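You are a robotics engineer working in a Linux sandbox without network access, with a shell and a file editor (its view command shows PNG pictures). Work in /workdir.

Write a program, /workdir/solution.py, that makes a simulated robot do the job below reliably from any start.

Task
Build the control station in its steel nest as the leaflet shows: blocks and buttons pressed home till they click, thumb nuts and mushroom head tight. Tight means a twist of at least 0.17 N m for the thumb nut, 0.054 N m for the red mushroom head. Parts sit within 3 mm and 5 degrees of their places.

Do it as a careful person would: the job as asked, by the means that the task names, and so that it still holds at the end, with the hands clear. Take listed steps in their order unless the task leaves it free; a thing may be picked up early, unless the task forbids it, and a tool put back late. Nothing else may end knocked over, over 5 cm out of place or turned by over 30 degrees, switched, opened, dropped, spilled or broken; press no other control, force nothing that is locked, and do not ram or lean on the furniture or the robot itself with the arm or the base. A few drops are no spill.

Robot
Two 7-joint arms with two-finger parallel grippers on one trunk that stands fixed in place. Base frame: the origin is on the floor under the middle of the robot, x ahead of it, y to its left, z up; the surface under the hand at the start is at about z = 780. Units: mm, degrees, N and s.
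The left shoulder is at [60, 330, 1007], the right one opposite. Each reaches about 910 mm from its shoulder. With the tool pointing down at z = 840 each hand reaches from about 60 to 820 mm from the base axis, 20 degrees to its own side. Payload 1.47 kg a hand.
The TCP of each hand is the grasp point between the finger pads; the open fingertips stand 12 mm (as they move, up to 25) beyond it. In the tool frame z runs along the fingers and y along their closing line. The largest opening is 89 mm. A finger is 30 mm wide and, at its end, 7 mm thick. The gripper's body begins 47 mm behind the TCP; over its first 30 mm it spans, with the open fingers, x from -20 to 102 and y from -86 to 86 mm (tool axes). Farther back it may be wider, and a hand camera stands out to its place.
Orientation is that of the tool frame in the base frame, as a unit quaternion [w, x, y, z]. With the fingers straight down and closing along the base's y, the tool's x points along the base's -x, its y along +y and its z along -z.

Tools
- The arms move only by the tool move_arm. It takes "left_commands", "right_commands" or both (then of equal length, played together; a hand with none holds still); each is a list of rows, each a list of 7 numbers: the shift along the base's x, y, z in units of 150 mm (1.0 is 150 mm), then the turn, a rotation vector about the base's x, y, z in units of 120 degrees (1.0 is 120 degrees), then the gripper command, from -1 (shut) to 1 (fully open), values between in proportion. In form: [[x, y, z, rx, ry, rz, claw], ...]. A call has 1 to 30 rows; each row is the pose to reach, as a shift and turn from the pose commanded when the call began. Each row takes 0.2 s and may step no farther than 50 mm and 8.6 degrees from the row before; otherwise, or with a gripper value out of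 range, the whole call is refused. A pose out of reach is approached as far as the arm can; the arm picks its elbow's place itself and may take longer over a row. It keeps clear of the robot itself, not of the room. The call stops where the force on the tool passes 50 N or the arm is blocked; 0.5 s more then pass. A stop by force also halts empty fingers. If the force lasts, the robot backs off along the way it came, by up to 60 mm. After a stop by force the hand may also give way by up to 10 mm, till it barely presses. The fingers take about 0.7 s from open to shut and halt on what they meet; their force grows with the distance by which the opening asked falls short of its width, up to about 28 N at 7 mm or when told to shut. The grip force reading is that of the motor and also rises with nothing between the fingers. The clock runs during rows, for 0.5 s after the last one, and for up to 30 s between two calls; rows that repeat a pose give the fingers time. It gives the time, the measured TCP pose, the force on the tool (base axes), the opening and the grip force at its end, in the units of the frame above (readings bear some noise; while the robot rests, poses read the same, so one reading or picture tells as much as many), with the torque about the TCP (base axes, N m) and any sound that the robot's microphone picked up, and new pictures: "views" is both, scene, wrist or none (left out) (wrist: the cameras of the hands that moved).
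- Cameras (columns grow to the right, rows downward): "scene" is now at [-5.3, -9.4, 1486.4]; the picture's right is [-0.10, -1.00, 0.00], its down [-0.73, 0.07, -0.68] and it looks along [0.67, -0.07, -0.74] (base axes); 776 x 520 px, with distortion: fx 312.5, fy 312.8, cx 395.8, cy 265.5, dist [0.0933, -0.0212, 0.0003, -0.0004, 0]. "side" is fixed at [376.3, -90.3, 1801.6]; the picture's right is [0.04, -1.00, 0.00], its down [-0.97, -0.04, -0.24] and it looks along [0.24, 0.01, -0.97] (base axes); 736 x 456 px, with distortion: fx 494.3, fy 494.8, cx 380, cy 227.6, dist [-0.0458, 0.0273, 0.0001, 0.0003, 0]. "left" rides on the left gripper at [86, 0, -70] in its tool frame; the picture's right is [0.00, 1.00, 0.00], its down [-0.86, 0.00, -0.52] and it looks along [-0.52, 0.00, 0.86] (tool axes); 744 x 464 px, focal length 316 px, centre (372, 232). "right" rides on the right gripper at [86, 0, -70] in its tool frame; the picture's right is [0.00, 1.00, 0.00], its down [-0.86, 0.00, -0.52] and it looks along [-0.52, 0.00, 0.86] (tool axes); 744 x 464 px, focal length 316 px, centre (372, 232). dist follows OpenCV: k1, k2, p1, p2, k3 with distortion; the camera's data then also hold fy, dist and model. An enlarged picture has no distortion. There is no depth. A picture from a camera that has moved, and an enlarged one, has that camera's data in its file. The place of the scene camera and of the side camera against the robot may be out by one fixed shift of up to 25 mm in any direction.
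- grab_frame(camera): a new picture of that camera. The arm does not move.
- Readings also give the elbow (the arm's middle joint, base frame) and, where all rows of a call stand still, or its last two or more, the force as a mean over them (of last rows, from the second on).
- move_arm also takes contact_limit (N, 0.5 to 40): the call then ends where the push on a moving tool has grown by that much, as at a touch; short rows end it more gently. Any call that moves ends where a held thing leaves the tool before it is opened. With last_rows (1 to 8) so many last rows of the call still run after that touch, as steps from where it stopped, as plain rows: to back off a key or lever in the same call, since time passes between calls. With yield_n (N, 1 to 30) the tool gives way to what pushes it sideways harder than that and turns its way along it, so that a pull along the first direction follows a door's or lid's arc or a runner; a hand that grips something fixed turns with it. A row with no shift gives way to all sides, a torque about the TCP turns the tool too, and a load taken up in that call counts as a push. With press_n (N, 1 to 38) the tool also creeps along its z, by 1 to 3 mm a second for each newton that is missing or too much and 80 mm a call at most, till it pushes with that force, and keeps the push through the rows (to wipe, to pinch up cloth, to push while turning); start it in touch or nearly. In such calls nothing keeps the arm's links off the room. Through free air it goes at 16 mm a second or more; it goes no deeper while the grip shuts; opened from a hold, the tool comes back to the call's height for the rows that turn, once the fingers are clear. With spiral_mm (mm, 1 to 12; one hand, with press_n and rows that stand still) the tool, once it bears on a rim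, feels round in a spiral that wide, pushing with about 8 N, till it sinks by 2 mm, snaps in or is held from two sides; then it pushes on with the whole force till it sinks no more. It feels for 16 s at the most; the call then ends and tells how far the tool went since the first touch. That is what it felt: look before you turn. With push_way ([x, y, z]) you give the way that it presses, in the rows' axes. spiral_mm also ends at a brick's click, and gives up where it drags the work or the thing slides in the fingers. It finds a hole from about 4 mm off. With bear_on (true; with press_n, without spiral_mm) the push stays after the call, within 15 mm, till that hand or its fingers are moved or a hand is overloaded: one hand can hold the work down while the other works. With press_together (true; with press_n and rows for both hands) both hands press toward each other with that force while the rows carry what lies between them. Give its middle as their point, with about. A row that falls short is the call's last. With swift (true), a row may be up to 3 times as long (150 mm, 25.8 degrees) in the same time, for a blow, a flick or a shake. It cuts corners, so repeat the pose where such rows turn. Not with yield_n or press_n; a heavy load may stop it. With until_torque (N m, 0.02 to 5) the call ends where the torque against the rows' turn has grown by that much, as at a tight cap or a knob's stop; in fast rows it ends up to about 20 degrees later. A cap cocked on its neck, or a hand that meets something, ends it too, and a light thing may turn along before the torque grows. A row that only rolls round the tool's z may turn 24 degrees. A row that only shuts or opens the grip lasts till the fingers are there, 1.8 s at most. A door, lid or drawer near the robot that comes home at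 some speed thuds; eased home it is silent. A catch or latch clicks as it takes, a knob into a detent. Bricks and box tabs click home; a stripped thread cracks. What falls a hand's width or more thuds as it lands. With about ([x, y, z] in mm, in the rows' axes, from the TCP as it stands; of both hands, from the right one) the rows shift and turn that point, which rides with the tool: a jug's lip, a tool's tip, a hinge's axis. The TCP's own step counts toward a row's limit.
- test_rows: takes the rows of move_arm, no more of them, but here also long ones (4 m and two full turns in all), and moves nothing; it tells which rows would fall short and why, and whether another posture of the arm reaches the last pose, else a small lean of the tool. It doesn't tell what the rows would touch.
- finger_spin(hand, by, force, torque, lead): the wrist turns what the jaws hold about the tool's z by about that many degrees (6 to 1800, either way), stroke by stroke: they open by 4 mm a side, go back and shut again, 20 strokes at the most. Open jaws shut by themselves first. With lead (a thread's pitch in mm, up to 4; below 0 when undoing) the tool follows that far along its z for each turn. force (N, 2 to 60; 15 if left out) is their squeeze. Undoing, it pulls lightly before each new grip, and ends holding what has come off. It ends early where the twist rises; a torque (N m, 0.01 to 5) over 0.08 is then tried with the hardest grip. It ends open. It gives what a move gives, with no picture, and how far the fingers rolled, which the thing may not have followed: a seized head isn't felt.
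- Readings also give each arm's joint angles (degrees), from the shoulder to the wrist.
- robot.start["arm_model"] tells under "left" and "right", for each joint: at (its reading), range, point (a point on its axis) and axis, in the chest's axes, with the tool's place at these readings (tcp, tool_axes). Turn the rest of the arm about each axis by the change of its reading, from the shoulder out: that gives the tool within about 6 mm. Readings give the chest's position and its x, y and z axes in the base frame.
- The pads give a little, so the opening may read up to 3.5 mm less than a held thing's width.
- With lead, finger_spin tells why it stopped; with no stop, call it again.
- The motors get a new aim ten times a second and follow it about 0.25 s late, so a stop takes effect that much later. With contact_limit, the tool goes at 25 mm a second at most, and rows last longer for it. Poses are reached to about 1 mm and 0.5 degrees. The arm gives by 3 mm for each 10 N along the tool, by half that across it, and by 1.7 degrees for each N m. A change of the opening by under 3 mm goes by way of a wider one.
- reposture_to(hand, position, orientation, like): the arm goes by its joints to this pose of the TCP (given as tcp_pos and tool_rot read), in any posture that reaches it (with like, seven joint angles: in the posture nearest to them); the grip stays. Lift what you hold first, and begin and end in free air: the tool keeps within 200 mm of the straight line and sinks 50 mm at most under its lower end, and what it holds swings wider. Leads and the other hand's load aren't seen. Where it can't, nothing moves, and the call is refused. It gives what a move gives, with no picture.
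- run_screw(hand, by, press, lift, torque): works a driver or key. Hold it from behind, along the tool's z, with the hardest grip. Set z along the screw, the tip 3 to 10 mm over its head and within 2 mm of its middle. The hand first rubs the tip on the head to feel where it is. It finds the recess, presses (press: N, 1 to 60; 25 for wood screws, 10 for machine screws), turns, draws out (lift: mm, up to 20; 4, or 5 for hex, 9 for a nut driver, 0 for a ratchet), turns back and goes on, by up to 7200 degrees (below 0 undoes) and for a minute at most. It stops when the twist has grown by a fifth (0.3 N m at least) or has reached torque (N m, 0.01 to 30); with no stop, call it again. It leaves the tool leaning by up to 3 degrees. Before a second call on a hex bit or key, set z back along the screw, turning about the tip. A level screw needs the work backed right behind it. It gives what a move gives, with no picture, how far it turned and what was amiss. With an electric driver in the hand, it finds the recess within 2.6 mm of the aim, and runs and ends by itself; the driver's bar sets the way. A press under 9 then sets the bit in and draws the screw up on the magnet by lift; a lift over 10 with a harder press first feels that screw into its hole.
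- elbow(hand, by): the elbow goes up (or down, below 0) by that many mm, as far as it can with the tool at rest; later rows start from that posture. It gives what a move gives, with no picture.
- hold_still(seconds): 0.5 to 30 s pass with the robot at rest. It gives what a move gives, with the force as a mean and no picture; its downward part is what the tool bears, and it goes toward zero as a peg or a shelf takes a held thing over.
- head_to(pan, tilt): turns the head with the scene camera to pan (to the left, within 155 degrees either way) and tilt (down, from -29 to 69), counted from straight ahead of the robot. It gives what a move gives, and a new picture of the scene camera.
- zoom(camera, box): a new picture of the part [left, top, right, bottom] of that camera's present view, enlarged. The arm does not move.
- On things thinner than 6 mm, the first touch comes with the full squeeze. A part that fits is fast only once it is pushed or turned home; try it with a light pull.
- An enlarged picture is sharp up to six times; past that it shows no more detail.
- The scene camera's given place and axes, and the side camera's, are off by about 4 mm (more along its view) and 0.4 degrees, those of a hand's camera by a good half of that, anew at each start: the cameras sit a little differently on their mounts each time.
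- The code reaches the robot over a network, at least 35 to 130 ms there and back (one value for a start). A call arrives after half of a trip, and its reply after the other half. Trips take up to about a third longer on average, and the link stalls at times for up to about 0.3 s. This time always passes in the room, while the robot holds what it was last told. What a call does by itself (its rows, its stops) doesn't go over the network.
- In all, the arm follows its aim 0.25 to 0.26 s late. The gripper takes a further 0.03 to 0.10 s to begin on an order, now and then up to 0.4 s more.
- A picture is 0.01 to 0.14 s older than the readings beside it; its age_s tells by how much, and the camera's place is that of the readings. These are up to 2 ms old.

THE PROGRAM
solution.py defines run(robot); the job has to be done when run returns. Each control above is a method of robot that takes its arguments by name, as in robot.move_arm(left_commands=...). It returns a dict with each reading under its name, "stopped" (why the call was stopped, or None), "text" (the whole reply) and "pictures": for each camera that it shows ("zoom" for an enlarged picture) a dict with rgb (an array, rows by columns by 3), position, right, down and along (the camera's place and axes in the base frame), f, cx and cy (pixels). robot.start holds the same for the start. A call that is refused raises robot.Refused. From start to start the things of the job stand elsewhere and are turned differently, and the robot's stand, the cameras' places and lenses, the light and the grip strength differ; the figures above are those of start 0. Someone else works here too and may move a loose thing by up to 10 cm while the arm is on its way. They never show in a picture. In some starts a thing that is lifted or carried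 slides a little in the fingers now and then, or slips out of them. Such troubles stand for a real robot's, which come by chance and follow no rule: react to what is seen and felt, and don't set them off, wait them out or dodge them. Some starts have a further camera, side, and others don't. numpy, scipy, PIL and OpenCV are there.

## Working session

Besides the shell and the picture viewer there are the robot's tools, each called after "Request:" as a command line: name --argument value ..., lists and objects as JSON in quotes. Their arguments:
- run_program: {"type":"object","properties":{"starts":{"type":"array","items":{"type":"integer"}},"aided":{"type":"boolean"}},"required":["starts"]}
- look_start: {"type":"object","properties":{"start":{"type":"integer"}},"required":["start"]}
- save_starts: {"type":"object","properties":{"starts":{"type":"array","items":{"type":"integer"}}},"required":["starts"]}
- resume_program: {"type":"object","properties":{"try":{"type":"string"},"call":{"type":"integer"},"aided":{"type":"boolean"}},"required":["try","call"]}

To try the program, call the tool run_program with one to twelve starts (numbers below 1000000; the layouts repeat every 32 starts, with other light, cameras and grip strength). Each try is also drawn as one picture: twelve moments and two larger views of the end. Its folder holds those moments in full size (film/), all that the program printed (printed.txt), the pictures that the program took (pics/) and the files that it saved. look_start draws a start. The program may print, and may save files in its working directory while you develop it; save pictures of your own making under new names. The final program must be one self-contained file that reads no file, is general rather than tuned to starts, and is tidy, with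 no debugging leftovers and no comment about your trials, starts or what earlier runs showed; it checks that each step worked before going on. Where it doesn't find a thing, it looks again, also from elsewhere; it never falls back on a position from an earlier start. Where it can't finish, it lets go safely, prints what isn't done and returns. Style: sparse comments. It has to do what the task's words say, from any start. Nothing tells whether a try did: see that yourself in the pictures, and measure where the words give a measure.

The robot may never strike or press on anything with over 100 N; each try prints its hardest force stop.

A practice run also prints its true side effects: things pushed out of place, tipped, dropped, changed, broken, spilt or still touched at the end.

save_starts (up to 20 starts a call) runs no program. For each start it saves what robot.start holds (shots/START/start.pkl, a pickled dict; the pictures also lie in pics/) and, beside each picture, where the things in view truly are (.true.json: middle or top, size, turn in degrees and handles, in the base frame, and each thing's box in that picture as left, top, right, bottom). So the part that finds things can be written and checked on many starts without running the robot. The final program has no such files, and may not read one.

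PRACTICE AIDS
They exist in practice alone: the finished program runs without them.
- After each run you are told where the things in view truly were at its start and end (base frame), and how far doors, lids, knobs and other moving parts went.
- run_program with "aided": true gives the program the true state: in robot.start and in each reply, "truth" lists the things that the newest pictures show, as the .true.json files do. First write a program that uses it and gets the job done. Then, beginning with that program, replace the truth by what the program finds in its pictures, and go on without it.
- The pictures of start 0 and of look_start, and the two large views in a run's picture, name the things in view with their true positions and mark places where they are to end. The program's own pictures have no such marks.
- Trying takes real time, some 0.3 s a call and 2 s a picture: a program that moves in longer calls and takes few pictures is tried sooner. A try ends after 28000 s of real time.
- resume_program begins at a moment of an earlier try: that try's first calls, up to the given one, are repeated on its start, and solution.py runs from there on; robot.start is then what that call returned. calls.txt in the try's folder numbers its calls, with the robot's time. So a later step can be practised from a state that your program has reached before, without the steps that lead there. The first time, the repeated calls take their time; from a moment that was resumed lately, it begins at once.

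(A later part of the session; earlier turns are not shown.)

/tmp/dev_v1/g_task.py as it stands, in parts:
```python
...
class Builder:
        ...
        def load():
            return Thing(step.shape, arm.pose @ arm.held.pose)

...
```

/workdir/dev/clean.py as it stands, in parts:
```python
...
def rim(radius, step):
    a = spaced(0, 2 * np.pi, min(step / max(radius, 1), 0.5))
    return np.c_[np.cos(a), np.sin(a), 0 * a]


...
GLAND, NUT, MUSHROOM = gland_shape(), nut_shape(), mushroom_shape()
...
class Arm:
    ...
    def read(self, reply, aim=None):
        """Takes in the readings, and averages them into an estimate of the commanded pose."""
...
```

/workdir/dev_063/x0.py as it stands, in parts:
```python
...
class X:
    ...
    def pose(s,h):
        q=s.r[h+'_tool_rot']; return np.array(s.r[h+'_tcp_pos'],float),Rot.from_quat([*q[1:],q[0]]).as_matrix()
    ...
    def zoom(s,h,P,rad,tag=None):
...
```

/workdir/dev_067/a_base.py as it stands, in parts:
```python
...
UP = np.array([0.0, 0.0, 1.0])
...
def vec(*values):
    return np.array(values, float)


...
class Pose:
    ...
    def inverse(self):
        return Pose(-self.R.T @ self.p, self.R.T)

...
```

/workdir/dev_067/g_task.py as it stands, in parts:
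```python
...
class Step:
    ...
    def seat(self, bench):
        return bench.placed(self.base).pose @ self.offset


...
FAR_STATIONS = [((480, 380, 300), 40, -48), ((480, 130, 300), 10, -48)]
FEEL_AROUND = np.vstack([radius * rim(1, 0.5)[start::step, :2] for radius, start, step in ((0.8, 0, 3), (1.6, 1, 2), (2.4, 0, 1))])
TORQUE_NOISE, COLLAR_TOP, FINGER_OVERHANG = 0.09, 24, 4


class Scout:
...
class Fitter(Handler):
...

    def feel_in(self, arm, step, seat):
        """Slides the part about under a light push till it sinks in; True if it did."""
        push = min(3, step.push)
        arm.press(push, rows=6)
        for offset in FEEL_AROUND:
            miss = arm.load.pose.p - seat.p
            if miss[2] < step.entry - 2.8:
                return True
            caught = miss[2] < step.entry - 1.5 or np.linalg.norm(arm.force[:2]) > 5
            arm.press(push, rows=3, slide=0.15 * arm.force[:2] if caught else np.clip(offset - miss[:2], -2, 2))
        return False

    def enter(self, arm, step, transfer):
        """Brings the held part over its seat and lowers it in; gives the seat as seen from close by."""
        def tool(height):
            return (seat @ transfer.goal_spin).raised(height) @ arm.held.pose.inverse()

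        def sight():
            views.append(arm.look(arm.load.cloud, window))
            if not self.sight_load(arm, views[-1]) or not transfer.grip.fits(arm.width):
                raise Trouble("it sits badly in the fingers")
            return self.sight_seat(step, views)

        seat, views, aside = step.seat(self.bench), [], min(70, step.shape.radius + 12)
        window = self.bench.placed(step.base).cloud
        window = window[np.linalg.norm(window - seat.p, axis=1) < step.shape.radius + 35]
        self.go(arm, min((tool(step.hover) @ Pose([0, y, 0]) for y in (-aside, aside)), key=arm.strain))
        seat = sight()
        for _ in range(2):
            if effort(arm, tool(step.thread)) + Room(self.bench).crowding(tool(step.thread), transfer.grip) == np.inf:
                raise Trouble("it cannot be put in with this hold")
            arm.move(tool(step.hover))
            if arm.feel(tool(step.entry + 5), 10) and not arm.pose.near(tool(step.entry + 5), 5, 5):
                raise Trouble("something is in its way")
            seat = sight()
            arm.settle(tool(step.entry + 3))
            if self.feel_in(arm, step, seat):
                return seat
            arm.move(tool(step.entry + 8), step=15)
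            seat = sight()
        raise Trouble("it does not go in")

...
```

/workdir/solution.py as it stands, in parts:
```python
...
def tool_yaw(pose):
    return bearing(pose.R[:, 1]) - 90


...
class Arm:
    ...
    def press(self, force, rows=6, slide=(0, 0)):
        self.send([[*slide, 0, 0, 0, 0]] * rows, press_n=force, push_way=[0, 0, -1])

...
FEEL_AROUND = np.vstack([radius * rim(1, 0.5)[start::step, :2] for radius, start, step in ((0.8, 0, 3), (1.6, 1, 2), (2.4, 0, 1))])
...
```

View /workdir/runs/067_start96/film.png

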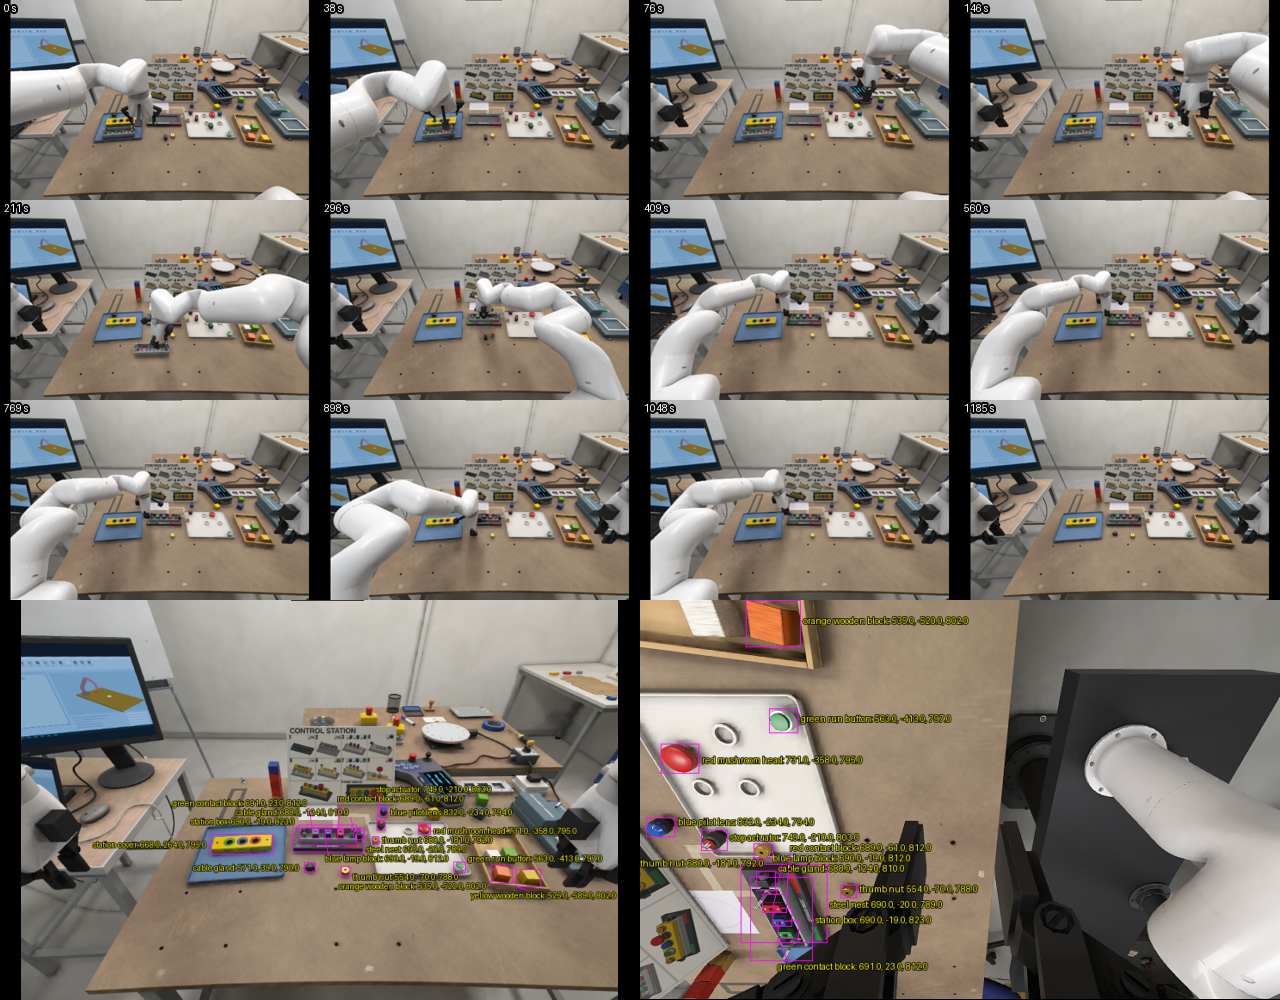

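```bash
cd /workdir; sed -n 260,345p runs/067_start96/calls.txt | paste - - - - ; python3 - <<'E'
from PIL import Image,ImageDraw
import glob
fs=[f for f in sorted(glob.glob('runs/067_start96/pics/*_zoom.png')) if 240<int(f.split('/')[-1][:3])<345][:20]
M=Image.new('RGB',(5*380,4*280))
for i,f in enumerate(fs):
    im=Image.open(f); im.thumbnail((380,280)); im=im.point(lambda v:255*(v/255)**0.7); ImageDraw.Draw(im).text((3,3),f.split('/')[-1],fill=(255,255,0)); M.paste(im,(i%5*380,i//5*280))
M.save('/tmp/m.png')
E
cat dev/d_arm.py; sed -n 520,601p dev/g_task.py
```

```text
260 402.8 s move_arm	261 403.7 s move_arm	262 405.5 s move_arm	263 406.7 s move_arm
264 407.9 s move_arm	265 409.0 s move_arm	266 410.2 s move_arm	267 411.4 s move_arm
268 412.6 s move_arm	269 413.7 s move_arm	270 414.9 s move_arm	271 416.1 s move_arm
272 417.3 s move_arm	273 418.4 s move_arm	274 419.6 s move_arm	275 420.8 s move_arm
276 422.0 s move_arm	277 423.1 s move_arm	278 424.3 s move_arm	279 425.5 s move_arm
280 426.6 s move_arm	281 428.8 s move_arm	282 431.0 s move_arm	283 433.2 s move_arm
284 434.9 s move_arm	285 436.7 s move_arm	286 441.6 s move_arm	287 441.6 s zoom
288 445.0 s move_arm	289 446.2 s move_arm	290 447.6 s move_arm	291 449.1 s move_arm
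292 449.1 s zoom	293 450.1 s move_arm	294 451.1 s move_arm	295 453.5 s move_arm
296 454.6 s move_arm	297 454.7 s zoom	298 456.3 s move_arm	299 458.7 s move_arm
300 458.8 s zoom	301 459.8 s move_arm	302 461.4 s move_arm	303 461.4 s zoom
304 462.5 s move_arm	305 463.5 s move_arm	306 464.5 s move_arm	307 466.2 s move_arm
308 467.4 s move_arm	309 468.6 s move_arm	310 469.8 s move_arm	311 470.9 s move_arm
312 472.1 s move_arm	313 473.3 s move_arm	314 474.5 s move_arm	315 475.6 s move_arm
316 476.8 s move_arm	317 478.0 s move_arm	318 479.1 s move_arm	319 480.3 s move_arm
320 482.5 s move_arm	321 484.6 s move_arm	322 486.8 s move_arm	323 488.6 s move_arm
324 490.4 s move_arm	325 493.8 s move_arm	326 494.0 s zoom	327 497.2 s move_arm
328 498.4 s move_arm	329 499.8 s move_arm	330 504.7 s move_arm	331 506.2 s move_arm
332 506.3 s zoom	333 507.3 s move_arm	334 509.9 s move_arm	335 510.7 s move_arm
336 512.0 s move_arm	337 512.1 s zoom	338 513.7 s move_arm	339 516.1 s move_arm
340 516.2 s zoom	341 517.2 s move_arm	342 518.6 s move_arm	343 518.6 s zoom
344 519.7 s move_arm	345 520.7 s move_arm		


# ---------------------------------------------------------------- arms

class Arm:
    def __init__(self, robot, name, sounds):
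        self.robot, self.name, self.sounds = robot, name, sounds
        self.side = 1 if name == "left" else -1
        self.shoulder = vec(*robot.start["chest position"]) + (60, 330 * self.side, 0)
        self.rest = tool_pose([330, 430 * self.side, 1090], -90 * self.side)
        self.lens, self.camera_offsets = Lens(), []
        self.claw, self.held, self.tried = FULL_OPENING, None, Counter()
        self.read(robot.start)

    def call(self, control, **arguments):
        try:
            reply = getattr(self.robot, control)(**arguments)
        except self.robot.Refused as refusal:
            raise Trouble(f"the robot refused: {refusal}") from refusal
        self.sounds += re.findall(r"\b(?:snap|pop)\b", reply["text"])
        return reply

    def read(self, reply, aim=None):
        """Takes in the readings, and averages them into an estimate of the commanded pose."""
        w, x, y, z = reply[self.name + "_tool_rot"]
        self.pose = Pose(reply[self.name + "_tcp_pos"], Rotation.from_quat([x, y, z, w]).as_matrix())
        self.force = vec(*reply[self.name + "_contact_force"])
        self.torque = vec(*reply[self.name + "_wrist_torque"])
        self.elbow = vec(*reply[self.name + "_elbow"])
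        self.width = reply[self.name + "_gripper_width"]
        *_, bend, twist = reply[self.name + "_joint angles"]
        self.wrist_flipped, self.twist = bend < 0, self.side * twist
        self.stopped = reply["stopped"] or ""
        if aim is None or self.stopped or not self.pose.near(aim, 3, 1.5):
            self.aim, self.trust = self.pose, 1
            return
        self.trust = min(self.trust + 1, 4)
        turn = rot(rotvec_of(self.pose.R @ aim.R.T) / self.trust)
        self.aim = Pose(aim.p + (self.pose.p - aim.p) / self.trust, turn @ aim.R)

    @property
    def load(self):
        return Thing(self.held.shape, self.pose @ self.held.pose)

    def posture(self, pose):
        """With the elbow up: the distance from shoulder to wrist, and the wrist's twist and bend."""
        z = pose.R[:, 2]
        out = pose.p - WRIST_BEHIND * z - self.shoulder
        forearm = unit(unit(out) - 0.9 * UP * np.sqrt(max(0, 1 - (np.linalg.norm(out) / 725) ** 2)))
        aside = unit(forearm - (forearm @ z) * z)
        twist = np.degrees(np.arctan2(aside @ pose.R[:, 1], aside @ pose.R[:, 0]))
        return np.linalg.norm(out - WRIST_ASIDE * aside), twist, angle_between(forearm, z)

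    def strain(self, pose):
        """Zero for an easy pose, infinite for one out of reach."""
        stretch, twist, bend = self.posture(pose)
        if not 200 < stretch < WRIST_REACH or abs(twist) > MOST_TWIST or bend < 12 or pose.p[0] < 280:
            return np.inf
        return max(0, stretch - 600) / 15 + max(0, abs(twist) - 130) / 20 + abs(twist) / 400 + max(0, 28 - bend) / 6

    def unwound_yaw(self, pose, twist):
        nominal = twist + 180 + bearing(pose.p - self.shoulder)
        return nominal + wrap(tool_yaw(pose) - nominal)

    def path(self, goals, step=45, turn=8):
        """Poses along straight lines that turn the way the wrist allows."""
        pose, poses = self.aim, []
        yaw = self.unwound_yaw(pose, self.twist)
        for goal in goals:
            if poses and goal.near(pose, 0.1, 0.1):
                continue
            small = goal.near(pose, 100, 20)
            swing = wrap(tool_yaw(goal) - yaw) if small else self.unwound_yaw(goal, self.posture(goal)[1]) - yaw
            tilt = rotvec_of(about_z(-swing) @ goal.R @ pose.R.T)
            count = int(1 + max(np.linalg.norm(goal.p - pose.p) / step, (abs(swing) + np.linalg.norm(tilt)) / turn))
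            for t in np.arange(1, count + 1) / count:
                poses.append(Pose(pose.p + t * (goal.p - pose.p), about_z(t * swing) @ rot(t * tilt) @ pose.R))
            pose, yaw = goal, yaw + swing
        return poses

    def send(self, shifts, aim=None, claws=None, **options):
        claws = np.broadcast_to(self.claw if claws is None else claws, len(shifts))
        rows = np.c_[vec(*shifts) / ROW_UNITS, np.clip(2 * claws / FULL_OPENING - 1, -1, 1)]
        self.read(self.call("move_arm", **{self.name + "_commands": rows.tolist()}, **options), aim)
        if self.held and self.width < 10:
            raise Trouble("it slipped out of the fingers")

    def play(self, poses, **options):
        """Runs the poses as rows; False if the robot stopped on the way."""
        while poses:
            shifts = []
            for pose in poses[:30]:
                turn = rotvec_of(pose.R @ self.aim.R.T)
                if np.linalg.norm(turn) > 150 and shifts:
                    break
                shifts.append((*pose.p - self.aim.p, *turn))
            self.send(shifts, poses[len(shifts) - 1], **options)
            if self.stopped:
                return False
            poses = poses[len(shifts):]
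            if poses and not poses[0].near(self.aim, 49.5, 8.5):
                poses = self.path(poses[:1]) + poses[1:]
        return True

    def move(self, *goals, step=45):
        poses = self.path(goals, step)
        if not self.play(poses + poses[-1:]):
            raise Trouble("the arm was stopped: " + self.stopped)

    def reaches(self, *goals):
        rows = [[*(vec(*goal.p - self.aim.p, *rotvec_of(goal.R @ self.aim.R.T)) / ROW_UNITS).tolist(), 1] for goal in goals]
        return "every row is in reach" in self.call("test_rows", **{self.name + "_commands": rows})["text"]

    def settle(self, goal, mm=0.4, tries=3):
        for _ in range(tries):
            self.move(goal, step=20)
            if np.linalg.norm((self.pose.p - goal.p)[:2]) < mm:
                break

    def feel(self, goal, force):
        """Moves till it touches something; True if it did."""
        return not self.play(self.path([goal], 5), contact_limit=force)

    def press(self, force, rows=6, slide=(0, 0)):
        self.send([[*slide, 0, 0, 0, 0]] * rows, press_n=force, push_way=[0, 0, -1])

    def grip(self, opening):
        self.claw = opening
        self.send([[0] * 6] * 2, self.aim)

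    def ease_shut(self, opening, rows):
        """Shuts the fingers slowly, while the hand gives way to what they meet."""
        claws, self.claw = np.linspace(self.claw, opening, rows), opening
        self.send([[0] * 6] * rows, claws=claws, yield_n=1)

    def turn(self, degrees, about, step=23.5, **options):
        """Turns clockwise round an upright axis through a point; an upright tool just rolls."""
        rolls = self.aim.tilt > 175
        axis, step, pivot = (self.aim.R[:, 2], step, self.aim.p) if rolls else (-UP, 8, about)
        turns = np.outer(np.linspace(0, degrees, int(np.ceil(abs(degrees) / step)) + 1)[1:], axis)
        if not rolls:
            options["about"] = (about - self.aim.p).tolist()
        self.send([(0, 0, 0, *turn) for turn in turns], nudged(self.aim, vec(0, 0, 0, *turns[-1]), pivot), **options)

    def take_posture(self, pose):
        x, y, z, w = Rotation.from_matrix(pose.R).as_quat()
        like = [-self.side * bearing(pose.p - self.shoulder), 0, 0, 110, 0, 65, self.side * self.posture(pose)[1]]
        self.read(self.call("reposture_to", hand=self.name, position=pose.p.tolist(),
                            orientation=[float(v) for v in (w, x, y, z)], like=[float(v) for v in like]))

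    @property
    def elbow_aside(self):
        wrist = self.pose.p - WRIST_BEHIND * self.pose.R[:, 2]
        return abs((self.elbow - self.shoulder) @ unit(np.cross(UP, wrist - self.shoulder)))

    def lift_elbow(self):
        self.read(self.call("elbow", hand=self.name, by=200), self.aim)

    def view(self, box):
        picture = self.call("zoom", camera=self.name, box=[int(round(v)) for v in box])["pictures"]["zoom"]
        self.camera_offsets.append(picture["position"] - self.pose(CAMERA.p))
        return View(picture, self.lens, self.width, self.camera_offsets)

    def look(self, *clouds, margin=14):
        """An enlarged picture that holds these points."""
        local = (self.pose @ CAMERA @ self.lens.mount).inverse()(np.vstack(clouds))
        pixels = PICTURE / 2 + FOCAL * local[:, :2] / np.maximum(local[:, 2:], 20)
        low, high = np.clip(pixels.min(0) - margin, 0, PICTURE), np.clip(pixels.max(0) + margin, 0, PICTURE)
        half = PICTURE / 2 * np.clip(((high - low) / PICTURE).max(), 1 / 4, 1)
        middle = np.clip((low + high) / 2, half, PICTURE - half)
        return self.view([*(middle - half), *(middle + half)])
        return sorted(reaches, key=first)

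    def press_collar(self, step):
        """Clicks the actuator home again, with one fingertip on its collar."""
        print("stop actuator: it has come out of its catch")
        for arm in self.arms:
            self.park(arm)
        for _, arm, (above, *_, outside, inside), choice in self.collar_reaches(step):
            arm.tried[choice] += 1
            arm.grip(FULL_OPENING)
            if attempt("turning the hand", arm.take_posture, above) and arm.reaches(outside, inside, inside.raised(-25)):
                break
        else:
            raise Trouble("no hand can reach the loose actuator")
        try:
            arm.settle(outside.raised(60), 1.5)
            if arm.feel(outside, 4) or not arm.pose.near(outside, 6, 3):
                raise Trouble("something is in the way of the hand")
            arm.settle(outside)
            arm.feel(inside, 2.5)
            touch = arm.pose.shifted(0.5 * unit(outside.p - inside.p))
            for depth in (8, 14, 18, 22, 25):
                if self.popped and arm.force[2] < 20:
                    arm.move(touch.raised(-depth), step=4)
            arm.move(touch.shifted(1.5 * unit(outside.p - inside.p)).raised(-4), step=4)
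            arm.move(outside, step=8)
        finally:
            arm.move(arm.aim.at_height(above.p[2]))
            arm.take_posture(arm.rest)
        if self.popped:
            raise Trouble("the actuator did not click home again")

    def advance(self, step):
        self.empty_hands()
        if step.shape is MUSHROOM and self.popped:
            return self.press_collar(step)
        if step.part:
            return (self.screw_nut if step.shape is NUT else self.spin_head if step.progress < 1 else self.nip_head)(step)
        self.find(step.shape)
        part, transfer, direct = self.plan(step.shape, step.seat(self.bench).raised(step.thread))
        transfer.arm.tried[transfer.grip] += 1
        self.pick(part, transfer, step.claw * direct)
        if direct:
            step.claw = max(0, step.claw - 0.6)
            self.install(transfer.arm, step, transfer)
        else:
            self.put_down(transfer.arm, transfer.goal)
        transfer.arm.tried[transfer.grip] -= 1

    def build(self):
        self.get_ready()
        self.find(NEST)
        for step in self.steps:
            for _ in range(40 if step.shape is MUSHROOM else 16):
                if not step.done:
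                    attempt(step.shape.name, self.advance, step)
            if not step.done:
                break

    def stand_clear(self):
        self.empty_hands()
        for arm in self.arms:
            self.park(arm)


def attempt(what, action, *arguments):
    try:
        action(*arguments)
        return True
    except Trouble as trouble:
        print(f"{what}: {trouble}")
        return False


def run(robot):
    builder = Builder(robot)
    attempt("looking over the bench", builder.build)
    for _ in range(3):
        if attempt("standing clear", builder.stand_clear):
            break
    left = [step.shape.name for step in builder.steps if not step.done]
    print("Not done: " + ", ".join(left) if left else "The control station is built.")
```

View /tmp/m.png

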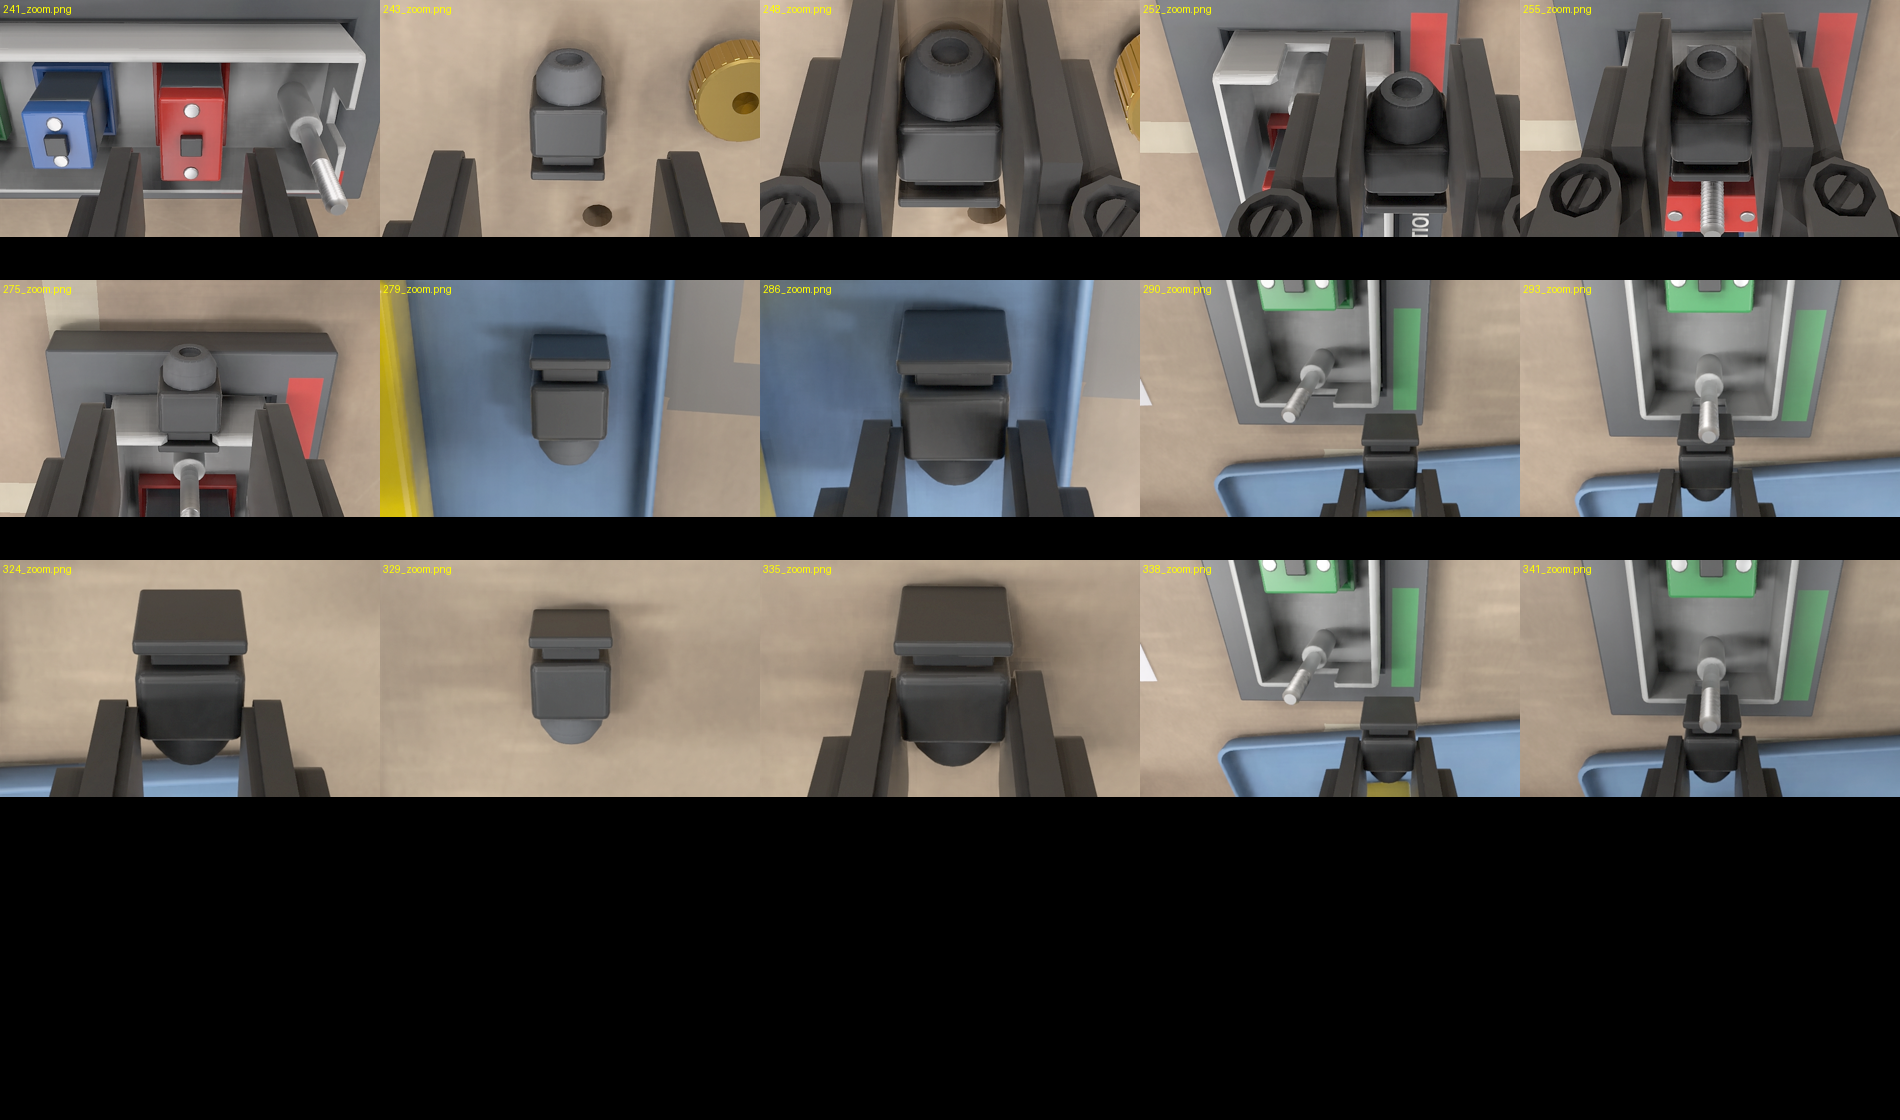

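```bash
cd /workdir; cat solution_067.py > solution.py; cat >> solution.py <<'E'


def run(robot):
    np.set_printoptions(precision=2, suppress=True)
    arm = Arm(robot, "left", []); arm.claw = 0
    def show(tag, truth=False):
        print(tag, arm.pose.p, 'tilt %.1f yaw %.1f' % (arm.pose.tilt, tool_yaw(arm.pose)), 'F', arm.force, 'T', arm.torque, arm.width, arm.stopped)
        if truth:
            r = robot.zoom(camera="left", box=[222, 60, 522, 247])
            for t in r.get("truth", []):
                if any(k in str(t) for k in ("gland", "station box")): print('    ', str(t)[:330])
    print(robot.start["text"][:900])
    show('start', True)
    arm.press(3, rows=6); show('p3', True)
    p0 = arm.pose.p
    for off in FEEL_AROUND[:12]:
        arm.press(3, rows=3, slide=np.clip(off - (arm.pose.p - p0)[:2], -2, 2)); show('feel %s' % off)
        if arm.pose.p[2] < p0[2] - 2.8: break
    show('in', True)
    for _ in range(2):
        arm.press(6, rows=8); show('p6')
    show('p6', True)
    for _ in range(3):
        arm.press(6, rows=4, slide=0.15 * arm.force[:2]); show('relax')
    arm.press(12, rows=6); show('p12', True)
E
```

```text
(no output)
```

Request:
resume_program --try "067_start96" --call 306 --aided true

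```text
start 96: the program ran to its end; ended at 490 s after 23 calls; force stops 0; side effects: cs gland0 is still touched; picture: runs/068_start96/film.png
truly, at the start (base frame, mm): steel nest middle [690.0, -20.0, 789.0], turned -91.0 degrees; station box middle [578.0, 258.0, 817.0], turned -86.0 degrees; cable gland middle [734.0, 328.0, 794.0], turned -86.0 degrees; cable gland middle [543.0, -26.0, 790.0], turned 5.0 degrees; station cover middle [668.0, 264.0, 795.0], turned -86.0 degrees; green contact block middle [624.0, -319.0, 801.0], turned -85.0 degrees; blue lamp block middle [736.0, -412.0, 801.0], turned -179.0 degrees; red contact block middle [692.0, -241.0, 801.0], turned 78.0 degrees; thumb nut middle [680.0, -181.0, 792.0], turned 32.0 degrees; thumb nut middle [554.0, -70.0, 788.0], turned -83.0 degrees; green run button middle [563.0, -413.0, 797.0], turned 159.0 degrees; blue pilot lens middle [832.0, -234.0, 794.0], turned 57.0 degrees; stop actuator middle [749.0, -210.0, 803.0], turned -109.0 degrees; red mushroom head middle [731.0, -358.0, 795.0], turned 179.0 degrees; yellow wooden block middle [525.0, -589.0, 802.0], turned -3.0 degrees; housing tray middle [646.0, 262.0, 787.0], turned -86.0 degrees
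truly, at the end (base frame, mm): steel nest middle [690.0, -20.0, 789.0], turned -91.0 degrees; station box middle [690.0, -20.0, 823.0], turned -91.0 degrees; cable gland middle [696.0, 84.0, 827.0], turned 89.0 degrees; cable gland middle [688.0, -124.0, 810.0], turned -91.0 degrees; station cover middle [668.0, 264.0, 795.0], turned -86.0 degrees; green contact block middle [691.0, 22.0, 812.0], turned -91.0 degrees; blue lamp block middle [690.0, -20.0, 812.0], turned -91.0 degrees; red contact block middle [689.0, -62.0, 812.0], turned 89.0 degrees; thumb nut middle [680.0, -181.0, 792.0], turned 32.0 degrees; thumb nut middle [554.0, -70.0, 788.0], turned -83.0 degrees; green run button middle [563.0, -413.0, 797.0], turned 159.0 degrees; blue pilot lens middle [832.0, -234.0, 794.0], turned 57.0 degrees; stop actuator middle [749.0, -210.0, 803.0], turned -108.0 degrees; red mushroom head middle [731.0, -358.0, 795.0], turned 179.0 degrees; housing tray middle [646.0, 262.0, 787.0], turned -86.0 degrees; target sheet middle [874.0, 16.0, 780.0]
.4 F [ 1.  -0.9  2.9] T [-0.07 -0.04  0.01] 20.0 
feel [-1.42  0.74] [692.6 100.2 853.4] tilt 179.6 yaw 89.4 F [0.9 0.1 2.3] T [-0.08 -0.06  0.05] 20.0 
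feel [-1.42 -0.74] [692.3  98.3 853.4] tilt 179.6 yaw 89.4 F [1.4 0.2 2.1] T [-0.05 -0.01  0.  ] 20.0 
feel [-0.19 -1.59] [692.4  96.3 852.2] tilt 179.7 yaw 89.4 F [ 0.4  0.3 -0.6] T [0.   0.02 0.01] 20.0 
feel [ 1.2  -1.06] [695.   97.  850.5] tilt 179.8 yaw 89.2 F [-0.5  0.2  3.7] T [-0.07  0.   -0.02] 20.0 
in [695.   97.  850.5] tilt 179.8 yaw 89.2 F [-0.5  0.2  3.7] T [-0.07  0.   -0.02] 20.0 
     {'name': 'station box', 'centre': [690.0, -20.0, 823.0], 'size': [190.0, 56.0, 66.0], 'yaw': -91.0, 'tilt': 0, 'foot_top_z': [790.0, 856.0]}
     {'name': 'cable gland', 'centre': [695.0, 85.0, 827.0], 'size': [32.0, 20.0, 20.0], 'yaw': 89.0, 'tilt': 0, 'foot_top_z': [817.0, 837.0]}
     {'name': 'cable gland', 'centre': [688.0, -124.0, 810.0], 'size': [32.0, 20.0, 20.0], 'yaw': -91.0, 'tilt': 3, 'foot_top_z': [799.0, 820.0]}
p6 [695.5  96.9 850.3] tilt 179.5 yaw 89.4 F [-0.6 -0.1  6.8] T [-0.14 -0.02 -0.05] 20.0 
p6 [695.5  97.1 850. ] tilt 179.5 yaw 89.4 F [ 0.2 -0.4  5.9] T [-0.15 -0.03 -0.01] 20.0 
p6 [695.5  97.1 850. ] tilt 179.5 yaw 89.4 F [ 0.2 -0.4  5.9] T [-0.15 -0.03 -0.01] 20.0 
     {'name': 'station box', 'centre': [690.0, -20.0, 823.0], 'size': [190.0, 56.0, 66.0], 'yaw': -91.0, 'tilt': 0, 'foot_top_z': [790.0, 856.0]}
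     {'name': 'cable gland', 'centre': [696.0, 85.0, 827.0], 'size': [32.0, 20.0, 20.0], 'yaw': 89.0, 'tilt': 1, 'foot_top_z': [817.0, 837.0]}
     {'name': 'cable gland', 'centre': [688.0, -124.0, 810.0], 'size': [32.0, 20.0, 20.0], 'yaw': -91.0, 'tilt': 3, 'foot_top_z': [799.0, 820.0]}
relax [695.5  97.1 850. ] tilt 179.5 yaw 89.4 F [ 0.2 -1.2  6.2] T [-0.13 -0.03  0.03] 20.0 
relax [695.7  97.  850. ] tilt 179.6 yaw 89.4 F [-1.4  0.8  5.9] T [-0.15  0.   -0.02] 20.0 
relax [695.8  96.8 850. ] tilt 179.4 yaw 89.4 F [-1.1  0.4  6.5] T [-0.13 -0.05 -0.01] 20.0 
p12 [696.   96.8 849.7] tilt 179.1 yaw 89.4 F [-1.1  0.7 11.7] T [-0.25 -0.07  0.  ] 20.0 
     {'name': 'station box', 'centre': [690.0, -20.0, 823.0], 'size': [190.0, 56.0, 66.0], 'yaw': -91.0, 'tilt': 0, 'foot_top_z': [790.0, 856.0]}
     {'name': 'cable gland', 'centre': [696.0, 84.0, 827.0], 'size': [32.0, 20.0, 20.0], 'yaw': 89.0, 'tilt': 1, 'foot_top_z': [816.0, 837.0]}
     {'name': 'cable gland', 'centre': [688.0, -124.0, 810.0], 'size': [32.0, 20.0, 20.0], 'yaw': -91.0, 'tilt': 3, 'foot_top_z': [799.0, 820.0]}
```

```bash
cd /workdir; cp solution_067.py solution.py; head -40 runs/068_start96/printed.txt | cut -c1-200; grep -h "gland\|press" runs/066_start55/log.txt | head -40 | cut -c1-200
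```

```text
clock: 464.5
left_tcp_pos: [693.4, 99.0, 853.4]
left_tool_rot: [0.002, -0.703, 0.711, -0.002]
left_contact_force: [-1.7, 1.2, 3.5]
left_wrist_torque: [-0.05, 0.01, -0.01]
left_gripper_width: 20.0
left_grip_force: 27.8
left_joint angles: [-2.6, 54.7, 40.7, 64.2, -34.2, 72.0, -55.2]
left_elbow: [323.5, 309.1, 1143.5]
right_tcp_pos: [330.1, -430.0, 1089.7]
right_tool_rot: [0.002, -0.706, 0.708, 0.001]
right_contact_force: [-0.2, 0.2, 1.0]
right_wrist_torque: [0.01, 0.0, -0.04]
right_gripper_width: 32.1
right_grip_force: 0.0
right_joint angles: [-20.5, -36.8, 0.0, 129.1, 0.2, 87.6, 69.6]
right_elbow: [-64.6, -283.1, 1270.6]
left joints allow a turn about the tool's z of: [130.0, -250.0]
chest position: [-0.2, -0.1, 1007.1]
chest axes: [[1.0, 0.0, 0.0001], [0.0, 1.0, 0.0], [-0.0001, 0.0, 1.0]]
head pan, tilt: [-0.7, 38.4]
start [693.4  99.  853.4] tilt 179.7 yaw 89.4 F [-1.7  1.2  3.5] T [-0.05  0.01 -0.01] 20.0 
     {'name': 'station box', 'centre': [690.0, -19.0, 823.0], 'size': [190.0, 56.0, 66.0], 'yaw': -91.0, 'tilt': 0, 'foot_top_z': [790.0, 856.0]}
     {'name': 'cable gland', 'centre': [693.0, 87.0, 830.0], 'size': [32.0, 20.0, 20.0], 'yaw': 89.0, 'tilt': 0, 'foot_top_z': [820.0, 840.0]}
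     {'name': 'cable gland', 'centre': [688.0, -124.0, 810.0], 'size': [32.0, 20.0, 20.0], 'yaw': -91.0, 'tilt': 3, 'foot_top_z': [799.0, 820.0]}
p3 [693.6  98.8 853.4] tilt 179.8 yaw 89.2 F [-1.3  0.5  4.1] T [-0.1  -0.01 -0.01] 20.0 
     {'name': 'station box', 'centre': [690.0, -19.0, 823.0], 'size': [190.0, 56.0, 66.0], 'yaw': -91.0, 'tilt': 0, 'foot_top_z': [790.0, 856.0]}
     {'name': 'cable gland', 'centre': [694.0, 86.0, 830.0], 'size': [32.0, 20.0, 20.0], 'yaw': 89.0, 'tilt': 0, 'foot_top_z': [820.0, 840.0]}
     {'name': 'cable gland', 'centre': [688.0, -124.0, 810.0], 'size': [32.0, 20.0, 20.0], 'yaw': -91.0, 'tilt': 3, 'foot_top_z': [799.0, 820.0]}
feel [0.78 0.19] [693.7  98.7 853.4] tilt 179.7 yaw 89.4 F [-1.3 -0.3  2.4] T [-0.02 -0.02  0.  ] 20.0 
feel [-0.1   0.79] [693.8  99.1 853.4] tilt 179.8 yaw 89.2 F [ 0.5 -0.8  3. ] T [-0.06 -0.04 -0.02] 20.0 
feel [-0.8 -0. ] [693.   99.5 853.6] tilt 179.8 yaw 89.4 F [ 0.4 -0.1  3.1] T [-0.17 -0.05  0.  ] 20.0 
feel [-0.1  -0.79] [693.3  99.2 853.6] tilt 179.7 yaw 89.4 F [-0.2  0.1  3.1] T [-0.07  0.    0.  ] 20.0 
feel [ 0.78 -0.19] [694.5  97.9 853.6] tilt 179.7 yaw 89.4 F [-0.8  0.5  2.7] T [-0.06  0.02 -0.04] 20.0 
feel [1.2  1.06] [694.6  99.7 853.4] tilt 179.8 yaw 89.2 F [ 0.  -1.   1.7] T [-0.07 -0.05  0.01] 20.0 
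feel [-0.19  1.59] [693.7 100.6 853.4] tilt 179.7 yaw 89.4 F [ 1.  -0.9  2.9] T [-0.07 -0.04  0.01] 20.0 
feel [-1.42  0.74] [692.6 100.2 853.4] tilt 179.6 yaw 89.4 F [0.9 0.1 2.3] T [-0.08 -0.06  0.05] 20.0 
feel [-1.42 -0.74] [692.3  98.3 853.4] tilt 179.6 yaw 89.4 F [1.4 0.2 2.1] T [-0.05 -0.01  0.  ] 20.0 
feel [-0.19 -1.59] [692.4  96.3 852.2] tilt 179.7 yaw 89.4 F [ 0.4  0.3 -0.6] T [0.   0.02 0.01] 20.0 
feel [ 1.2  -1.06] [695.   97.  850.5] tilt 179.8 yaw 89.2 F [-0.5  0.2  3.7] T [-0.07  0.   -0.02] 20.0 
[ 113 c87]   thing gland 0.75 True [655. 201. 779.] 33 err xy [-0.2  0.5] foot -0.6 yaw -0.8 tilt 0.0/0
[ 113 c87]   thing gland 0.71 True [654. 399. 783.] -102 err xy [-0.6 -0. ] foot -0.6 yaw -0.1 tilt 0.0/0
[ 218 c129]   press 3 [ 0.   0.1 10.7] -> [0.2 0.5 2.8] F [-0.3  0.7 -1.2] w 55.9
[ 221 c130]   press 8 [0.2 0.5 2.8] -> [ 0.8  0.  -0.5] F [-2.3  2.   8. ] w 55.9
[ 251 c151]   press 3 [0.  0.6 9.8] -> [0.3 0.2 5.2] F [-1.2 -0.2  3. ] w 19.9
[ 255 c153]   press 15 [0.1 0.4 2.1] -> [ 0.8  0.1 -0. ] F [-5.5  1.1 15. ] w 19.9
[ 284 c173]   press 3 [ 0.5 -0.2 10.7] -> [0.5 0.  1.3] F [0.  0.2 0.7] w 20.1
[ 287 c174]   press 15 [0.5 0.  1.3] -> [ 0.5 -0.1  0.3] F [-7.  -6.5 14.9] w 20.1
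[ 317 c195]   press 3 [ 0.8 -0.  10.6] -> [ 0.3 -0.2  2.5] F [-0.9 -0.1 -0.1] w 20.3
[ 319 c196]   press 15 [ 0.3 -0.2  2.5] -> [ 0.2 -0.2  0.1] F [-8.4  4.  15.7] w 20.3
[ 322 c199] PLAN gland [655. 201. 779.] direct left cost 0.7 w 20 op 32 [12.  0.  6.] lean 0 real 502
[ 325 c201]   confirm #65 gland sc 0.87 [654.6 200.7 779.4] err xy [-0.4 -0.3] foot -0.6 yaw 0.1 tilt 0.0/0
[ 330 c206]   load #66 gland sc 0.85 [654.9 200.2 780. ] err xy [-0.1 -0.9] foot -0.1 yaw -0.5 tilt 0.0/0
[ 332 c207] DROP gland 18 23
[ 337 c209] LIES cable gland [546.  38. 830.] [820.0, 840.0] tilt 0 yaw -80.0
[ 357 c221] search (0, 0.6) {} 8s views [67, 70] [536.  20.] missing ['gland']
[ 357 c221] search (1, 0.6) {} 8s views [67, 70] [536.  20.] missing ['gland']
[ 357 c221] search (2, 0.6) {} 0s views [67, 70] [536.  20.] missing ['gland']
[ 357 c221] search (3, 0.6) {} 9s views [67, 70] [536.  20.] missing ['gland']
[ 401 c231] search (0, 0.6) {} 8s views [71, 74] [655. 201.] missing ['gland']
[ 401 c231] search (1, 0.6) {} 9s views [71, 74] [655. 201.] missing ['gland']
[ 401 c231] search (2, 0.6) {} 0s views [71, 74] [655. 201.] missing ['gland']
[ 401 c231] search (3, 0.6) {} 12s views [71, 74] [655. 201.] missing ['gland']
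[ 401 c231]    found gland 0.52 [542.  45. 817.] err xy [-2.7 -2.8] foot -19.6 yaw 113.3 tilt 91.1/0
[ 401 c231] PLAN gland [654. 399. 783.] direct left cost 6.8 w 20 op 27 [12.  0. 15.] lean 0 real 630
[ 432 c233]   confirm #75 gland sc 0.84 [654.5 399.3 783.4] err xy [-0.5  0.3] foot -0.6 yaw 0.2 tilt 0.0/0
[ 437 c237]   load #76 gland sc 0.84 [654.6 399.8 783.6] err xy [-0.4  0.8] foot -0.5 yaw 0.2 tilt 0.0/0
[ 445 c240]   load #77 gland sc 0.82 [536.7  20.2 840.5] err xy [-0.3  1.2] foot -0.6 yaw 0.9 tilt 0.0/0
[ 448 c243]   load #78 gland sc 0.81 [569.8  22.7 824.5] err xy [-0.2  0.6] foot -0.5 yaw 0.8 tilt 0.0/0
[ 452 c247]   press 3 [ 0.7  0.  22.8] -> [-0.1  0.1 14.6] F [ 0.2 -0.3 -1. ] w 20.0
[ 454 c248]   press 6 [-0.1  0.1 14.6] -> [0.5 0.1 0.2] F [-1.7  2.   7.5] w 20.0
[ 457 c251]   verify #79 gland sc 0.70 [570.3  22.1 799.1] err xy [-0.7  0.1] foot 0.1 yaw 0.1 tilt 0.1/3
[ 457 c251] RESULT gland True real 689
[ 475 c261] search (0, 0.6) {} 10s views [80, 83] [543.  35.] missing ['gland']
[ 475 c261] search (1, 0.6) {} 11s views [80, 83] [543.  35.] missing ['gland']
[ 475 c261] search (2, 0.6) {} 0s views [80, 83] [543.  35.] missing ['gland']
[ 475 c261]    found gland 0.63 [540. 204. 808.] err xy [  6.7 164.6] foot -25.7 yaw 90.6 tilt 69.4/0
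[ 524 c271] search (0, 0.6) {} 10s views [84, 87] [550. 205.] missing ['gland']
[ 524 c271] search (1, 0.6) {} 11s views [84, 87] [550. 205.] missing ['gland']
[ 524 c271] search (2, 0.6) {} 0s views [84, 87] [550. 205.] missing ['gland']
```

```bash
cd /workdir; python3 - <<'E'
p='dev/g_task.py'; s=open(p).read()
old=s[s.index("    def feel_in(self"):s.index("    def enter(self")]
new='''    def feel_about(self, arm, step, mouth, offsets, depth=2.8):
        """Slides the part about under a light push till it sinks that deep into the mouth; True if it did."""
        push = min(3, step.push)
        arm.press(push, rows=6)
        for offset in offsets:
            miss = arm.load.pose.p - mouth
            if miss[2] < -depth:
                return True
            caught = miss[2] < -1.5 or np.linalg.norm(arm.force[:2]) > 5
            arm.press(push, rows=3, slide=0.15 * arm.force[:2] if caught else np.clip(offset - miss[:2], -2, 2))
        return False

    def feel_in(self, arm, step, seat):
        if step.shape is not GLAND:
            return self.feel_about(arm, step, seat.p + step.entry * UP, FEEL_AROUND)
        # A gland first straddles the wall, and then has to find the slot with its neck.
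        astride = self.feel_about(arm, step, seat.p + step.entry * UP, FEEL_AROUND, 1.5)
        slot = seat([seat.inverse()(arm.load.pose.p)[0], 0, step.entry - NECK_FOOT])
        return astride and self.feel_about(arm, step, slot, np.outer(FEEL_ALONG, seat.R[:2, 1]))

'''
s=s.replace(old,new)
s=s.replace('''FEEL_AROUND = np.vstack([radius * rim(1, 0.5)[start::step, :2] for radius, start, step in ((0.8, 0, 3), (1.6, 1, 2), (2.4, 0, 1))])
TORQUE_NOISE, COLLAR_TOP, FINGER_OVERHANG = 0.09, 24, 4''','''FEEL_AROUND = np.vstack([radius * rim(1, 0.5)[start::step, :2]
                         for radius, start, step in ((0.8, 0, 3), (1.6, 1, 2), (2.4, 0, 1))])
FEEL_ALONG = 0.7 * vec(0, 0, 1, 2, 0.5, -1, -2, -3, -4, -5, -2.5, 0, 2.5, 3, 4, 5, 3.5, 1.5)
TORQUE_NOISE, COLLAR_TOP, NECK_FOOT, FINGER_OVERHANG = 0.09, 24, 3, 4''')
open(p,'w').write(s)
E
sh dev/make.sh clean; grep -n "def best_transfer" -A32 dev/f_plan.py; grep -n "class Pose" -A22 dev/a_base.py
for n in $(ls runs | cut -c1-3 | uniq -c | awk '$1>6{print $2}'); do echo batch $n; ls -la --time-style=+%H:%M runs/${n}_*/printed.txt | awk '{printf "%s ",$6}'; echo; done
```

```text
1994 solution.py
twice: []
undefined: set()
157:def best_transfer(arms, source, goal, limit=np.inf):
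158-    found = None
159-    for grip in sorted(GRIPS[source.shape], key=lambda grip: grip.cost):
160-        for arm in arms:
161-            cost = grip.cost + 2 * arm.tried[grip]
162-            for site in (source, goal):
163-                cost += site.best(arm, grip)[0] if cost < limit else 0
164-            if cost < limit:
165-                found, limit = Transfer(cost, arm, grip, source, goal), cost
166-    return found
167-
168-
169-def free_spots(room, shape, near, rests):
170-    """Poses on bare bench, the handiest first."""
171-    bare = room.bench.bare
172-    bare = bare[bare[:, 2] > min(shape.radius, 40) + 6]
173-    spare = np.minimum(bare[:, 2] + 15, room.tree.query(bare[:, :2])[0]) - min(shape.radius, 40)
174-    merit = np.linalg.norm(bare[:, :2] - near[:2], axis=1) - 6 * spare.clip(max=50) + 2 * (400 - bare[:, 0]).clip(0)
175-    chosen = []
176-    for x, y, _ in bare[spare > 15][np.argsort(merit[spare > 15])]:
177-        if all(np.hypot(x - a, y - b) > 55 for a, b in chosen):
178-            chosen.append((x, y))
179-            for rest, yaw in product(rests, (90, 0, 45, 135, 270, 180) if shape.symmetry or rests[0][2, 2] < 1 else (0,)):
180-                pose = upright([x, y, room.bench.height], yaw) @ shape.resting(rest)
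181-                if room.for_load(shape, pose) > 12:
182-                    yield pose
183-
184-
185-def route(arm, room, goal):
186-    """Way points to the goal, as low as keeps the hand and its load clear."""
187-    start = arm.aim
188-
189-    def drawn_in(pose):
51:class Pose:
52-    def __init__(self, p=(0, 0, 0), R=np.eye(3)):
53-        self.p, self.R = np.array(p, float), R
54-
55-    def __matmul__(self, other):
56-        return Pose(self(other.p), self.R @ other.R)
57-
58-    def __call__(self, points):
59-        return np.asarray(points, float) @ self.R.T + self.p
60-
61-    def inverse(self):
62-        return Pose(-self.R.T @ self.p, self.R.T)
63-
64-    def shifted(self, by):
65-        return Pose(self.p + by, self.R)
66-
67-    def raised(self, by):
68-        return self.shifted(by * UP)
69-
70-    def at_height(self, z):
71-        return self.raised(z - self.p[2])
72-
73-    def near(self, other, mm, degrees):
batch 014
19:13 19:02 19:11 19:31 18:48 19:27 19:07 18:48 
batch 016
21:00 20:57 20:55 20:16 20:44 20:54 20:57 20:54 20:55 21:01 20:17 20:56 
```

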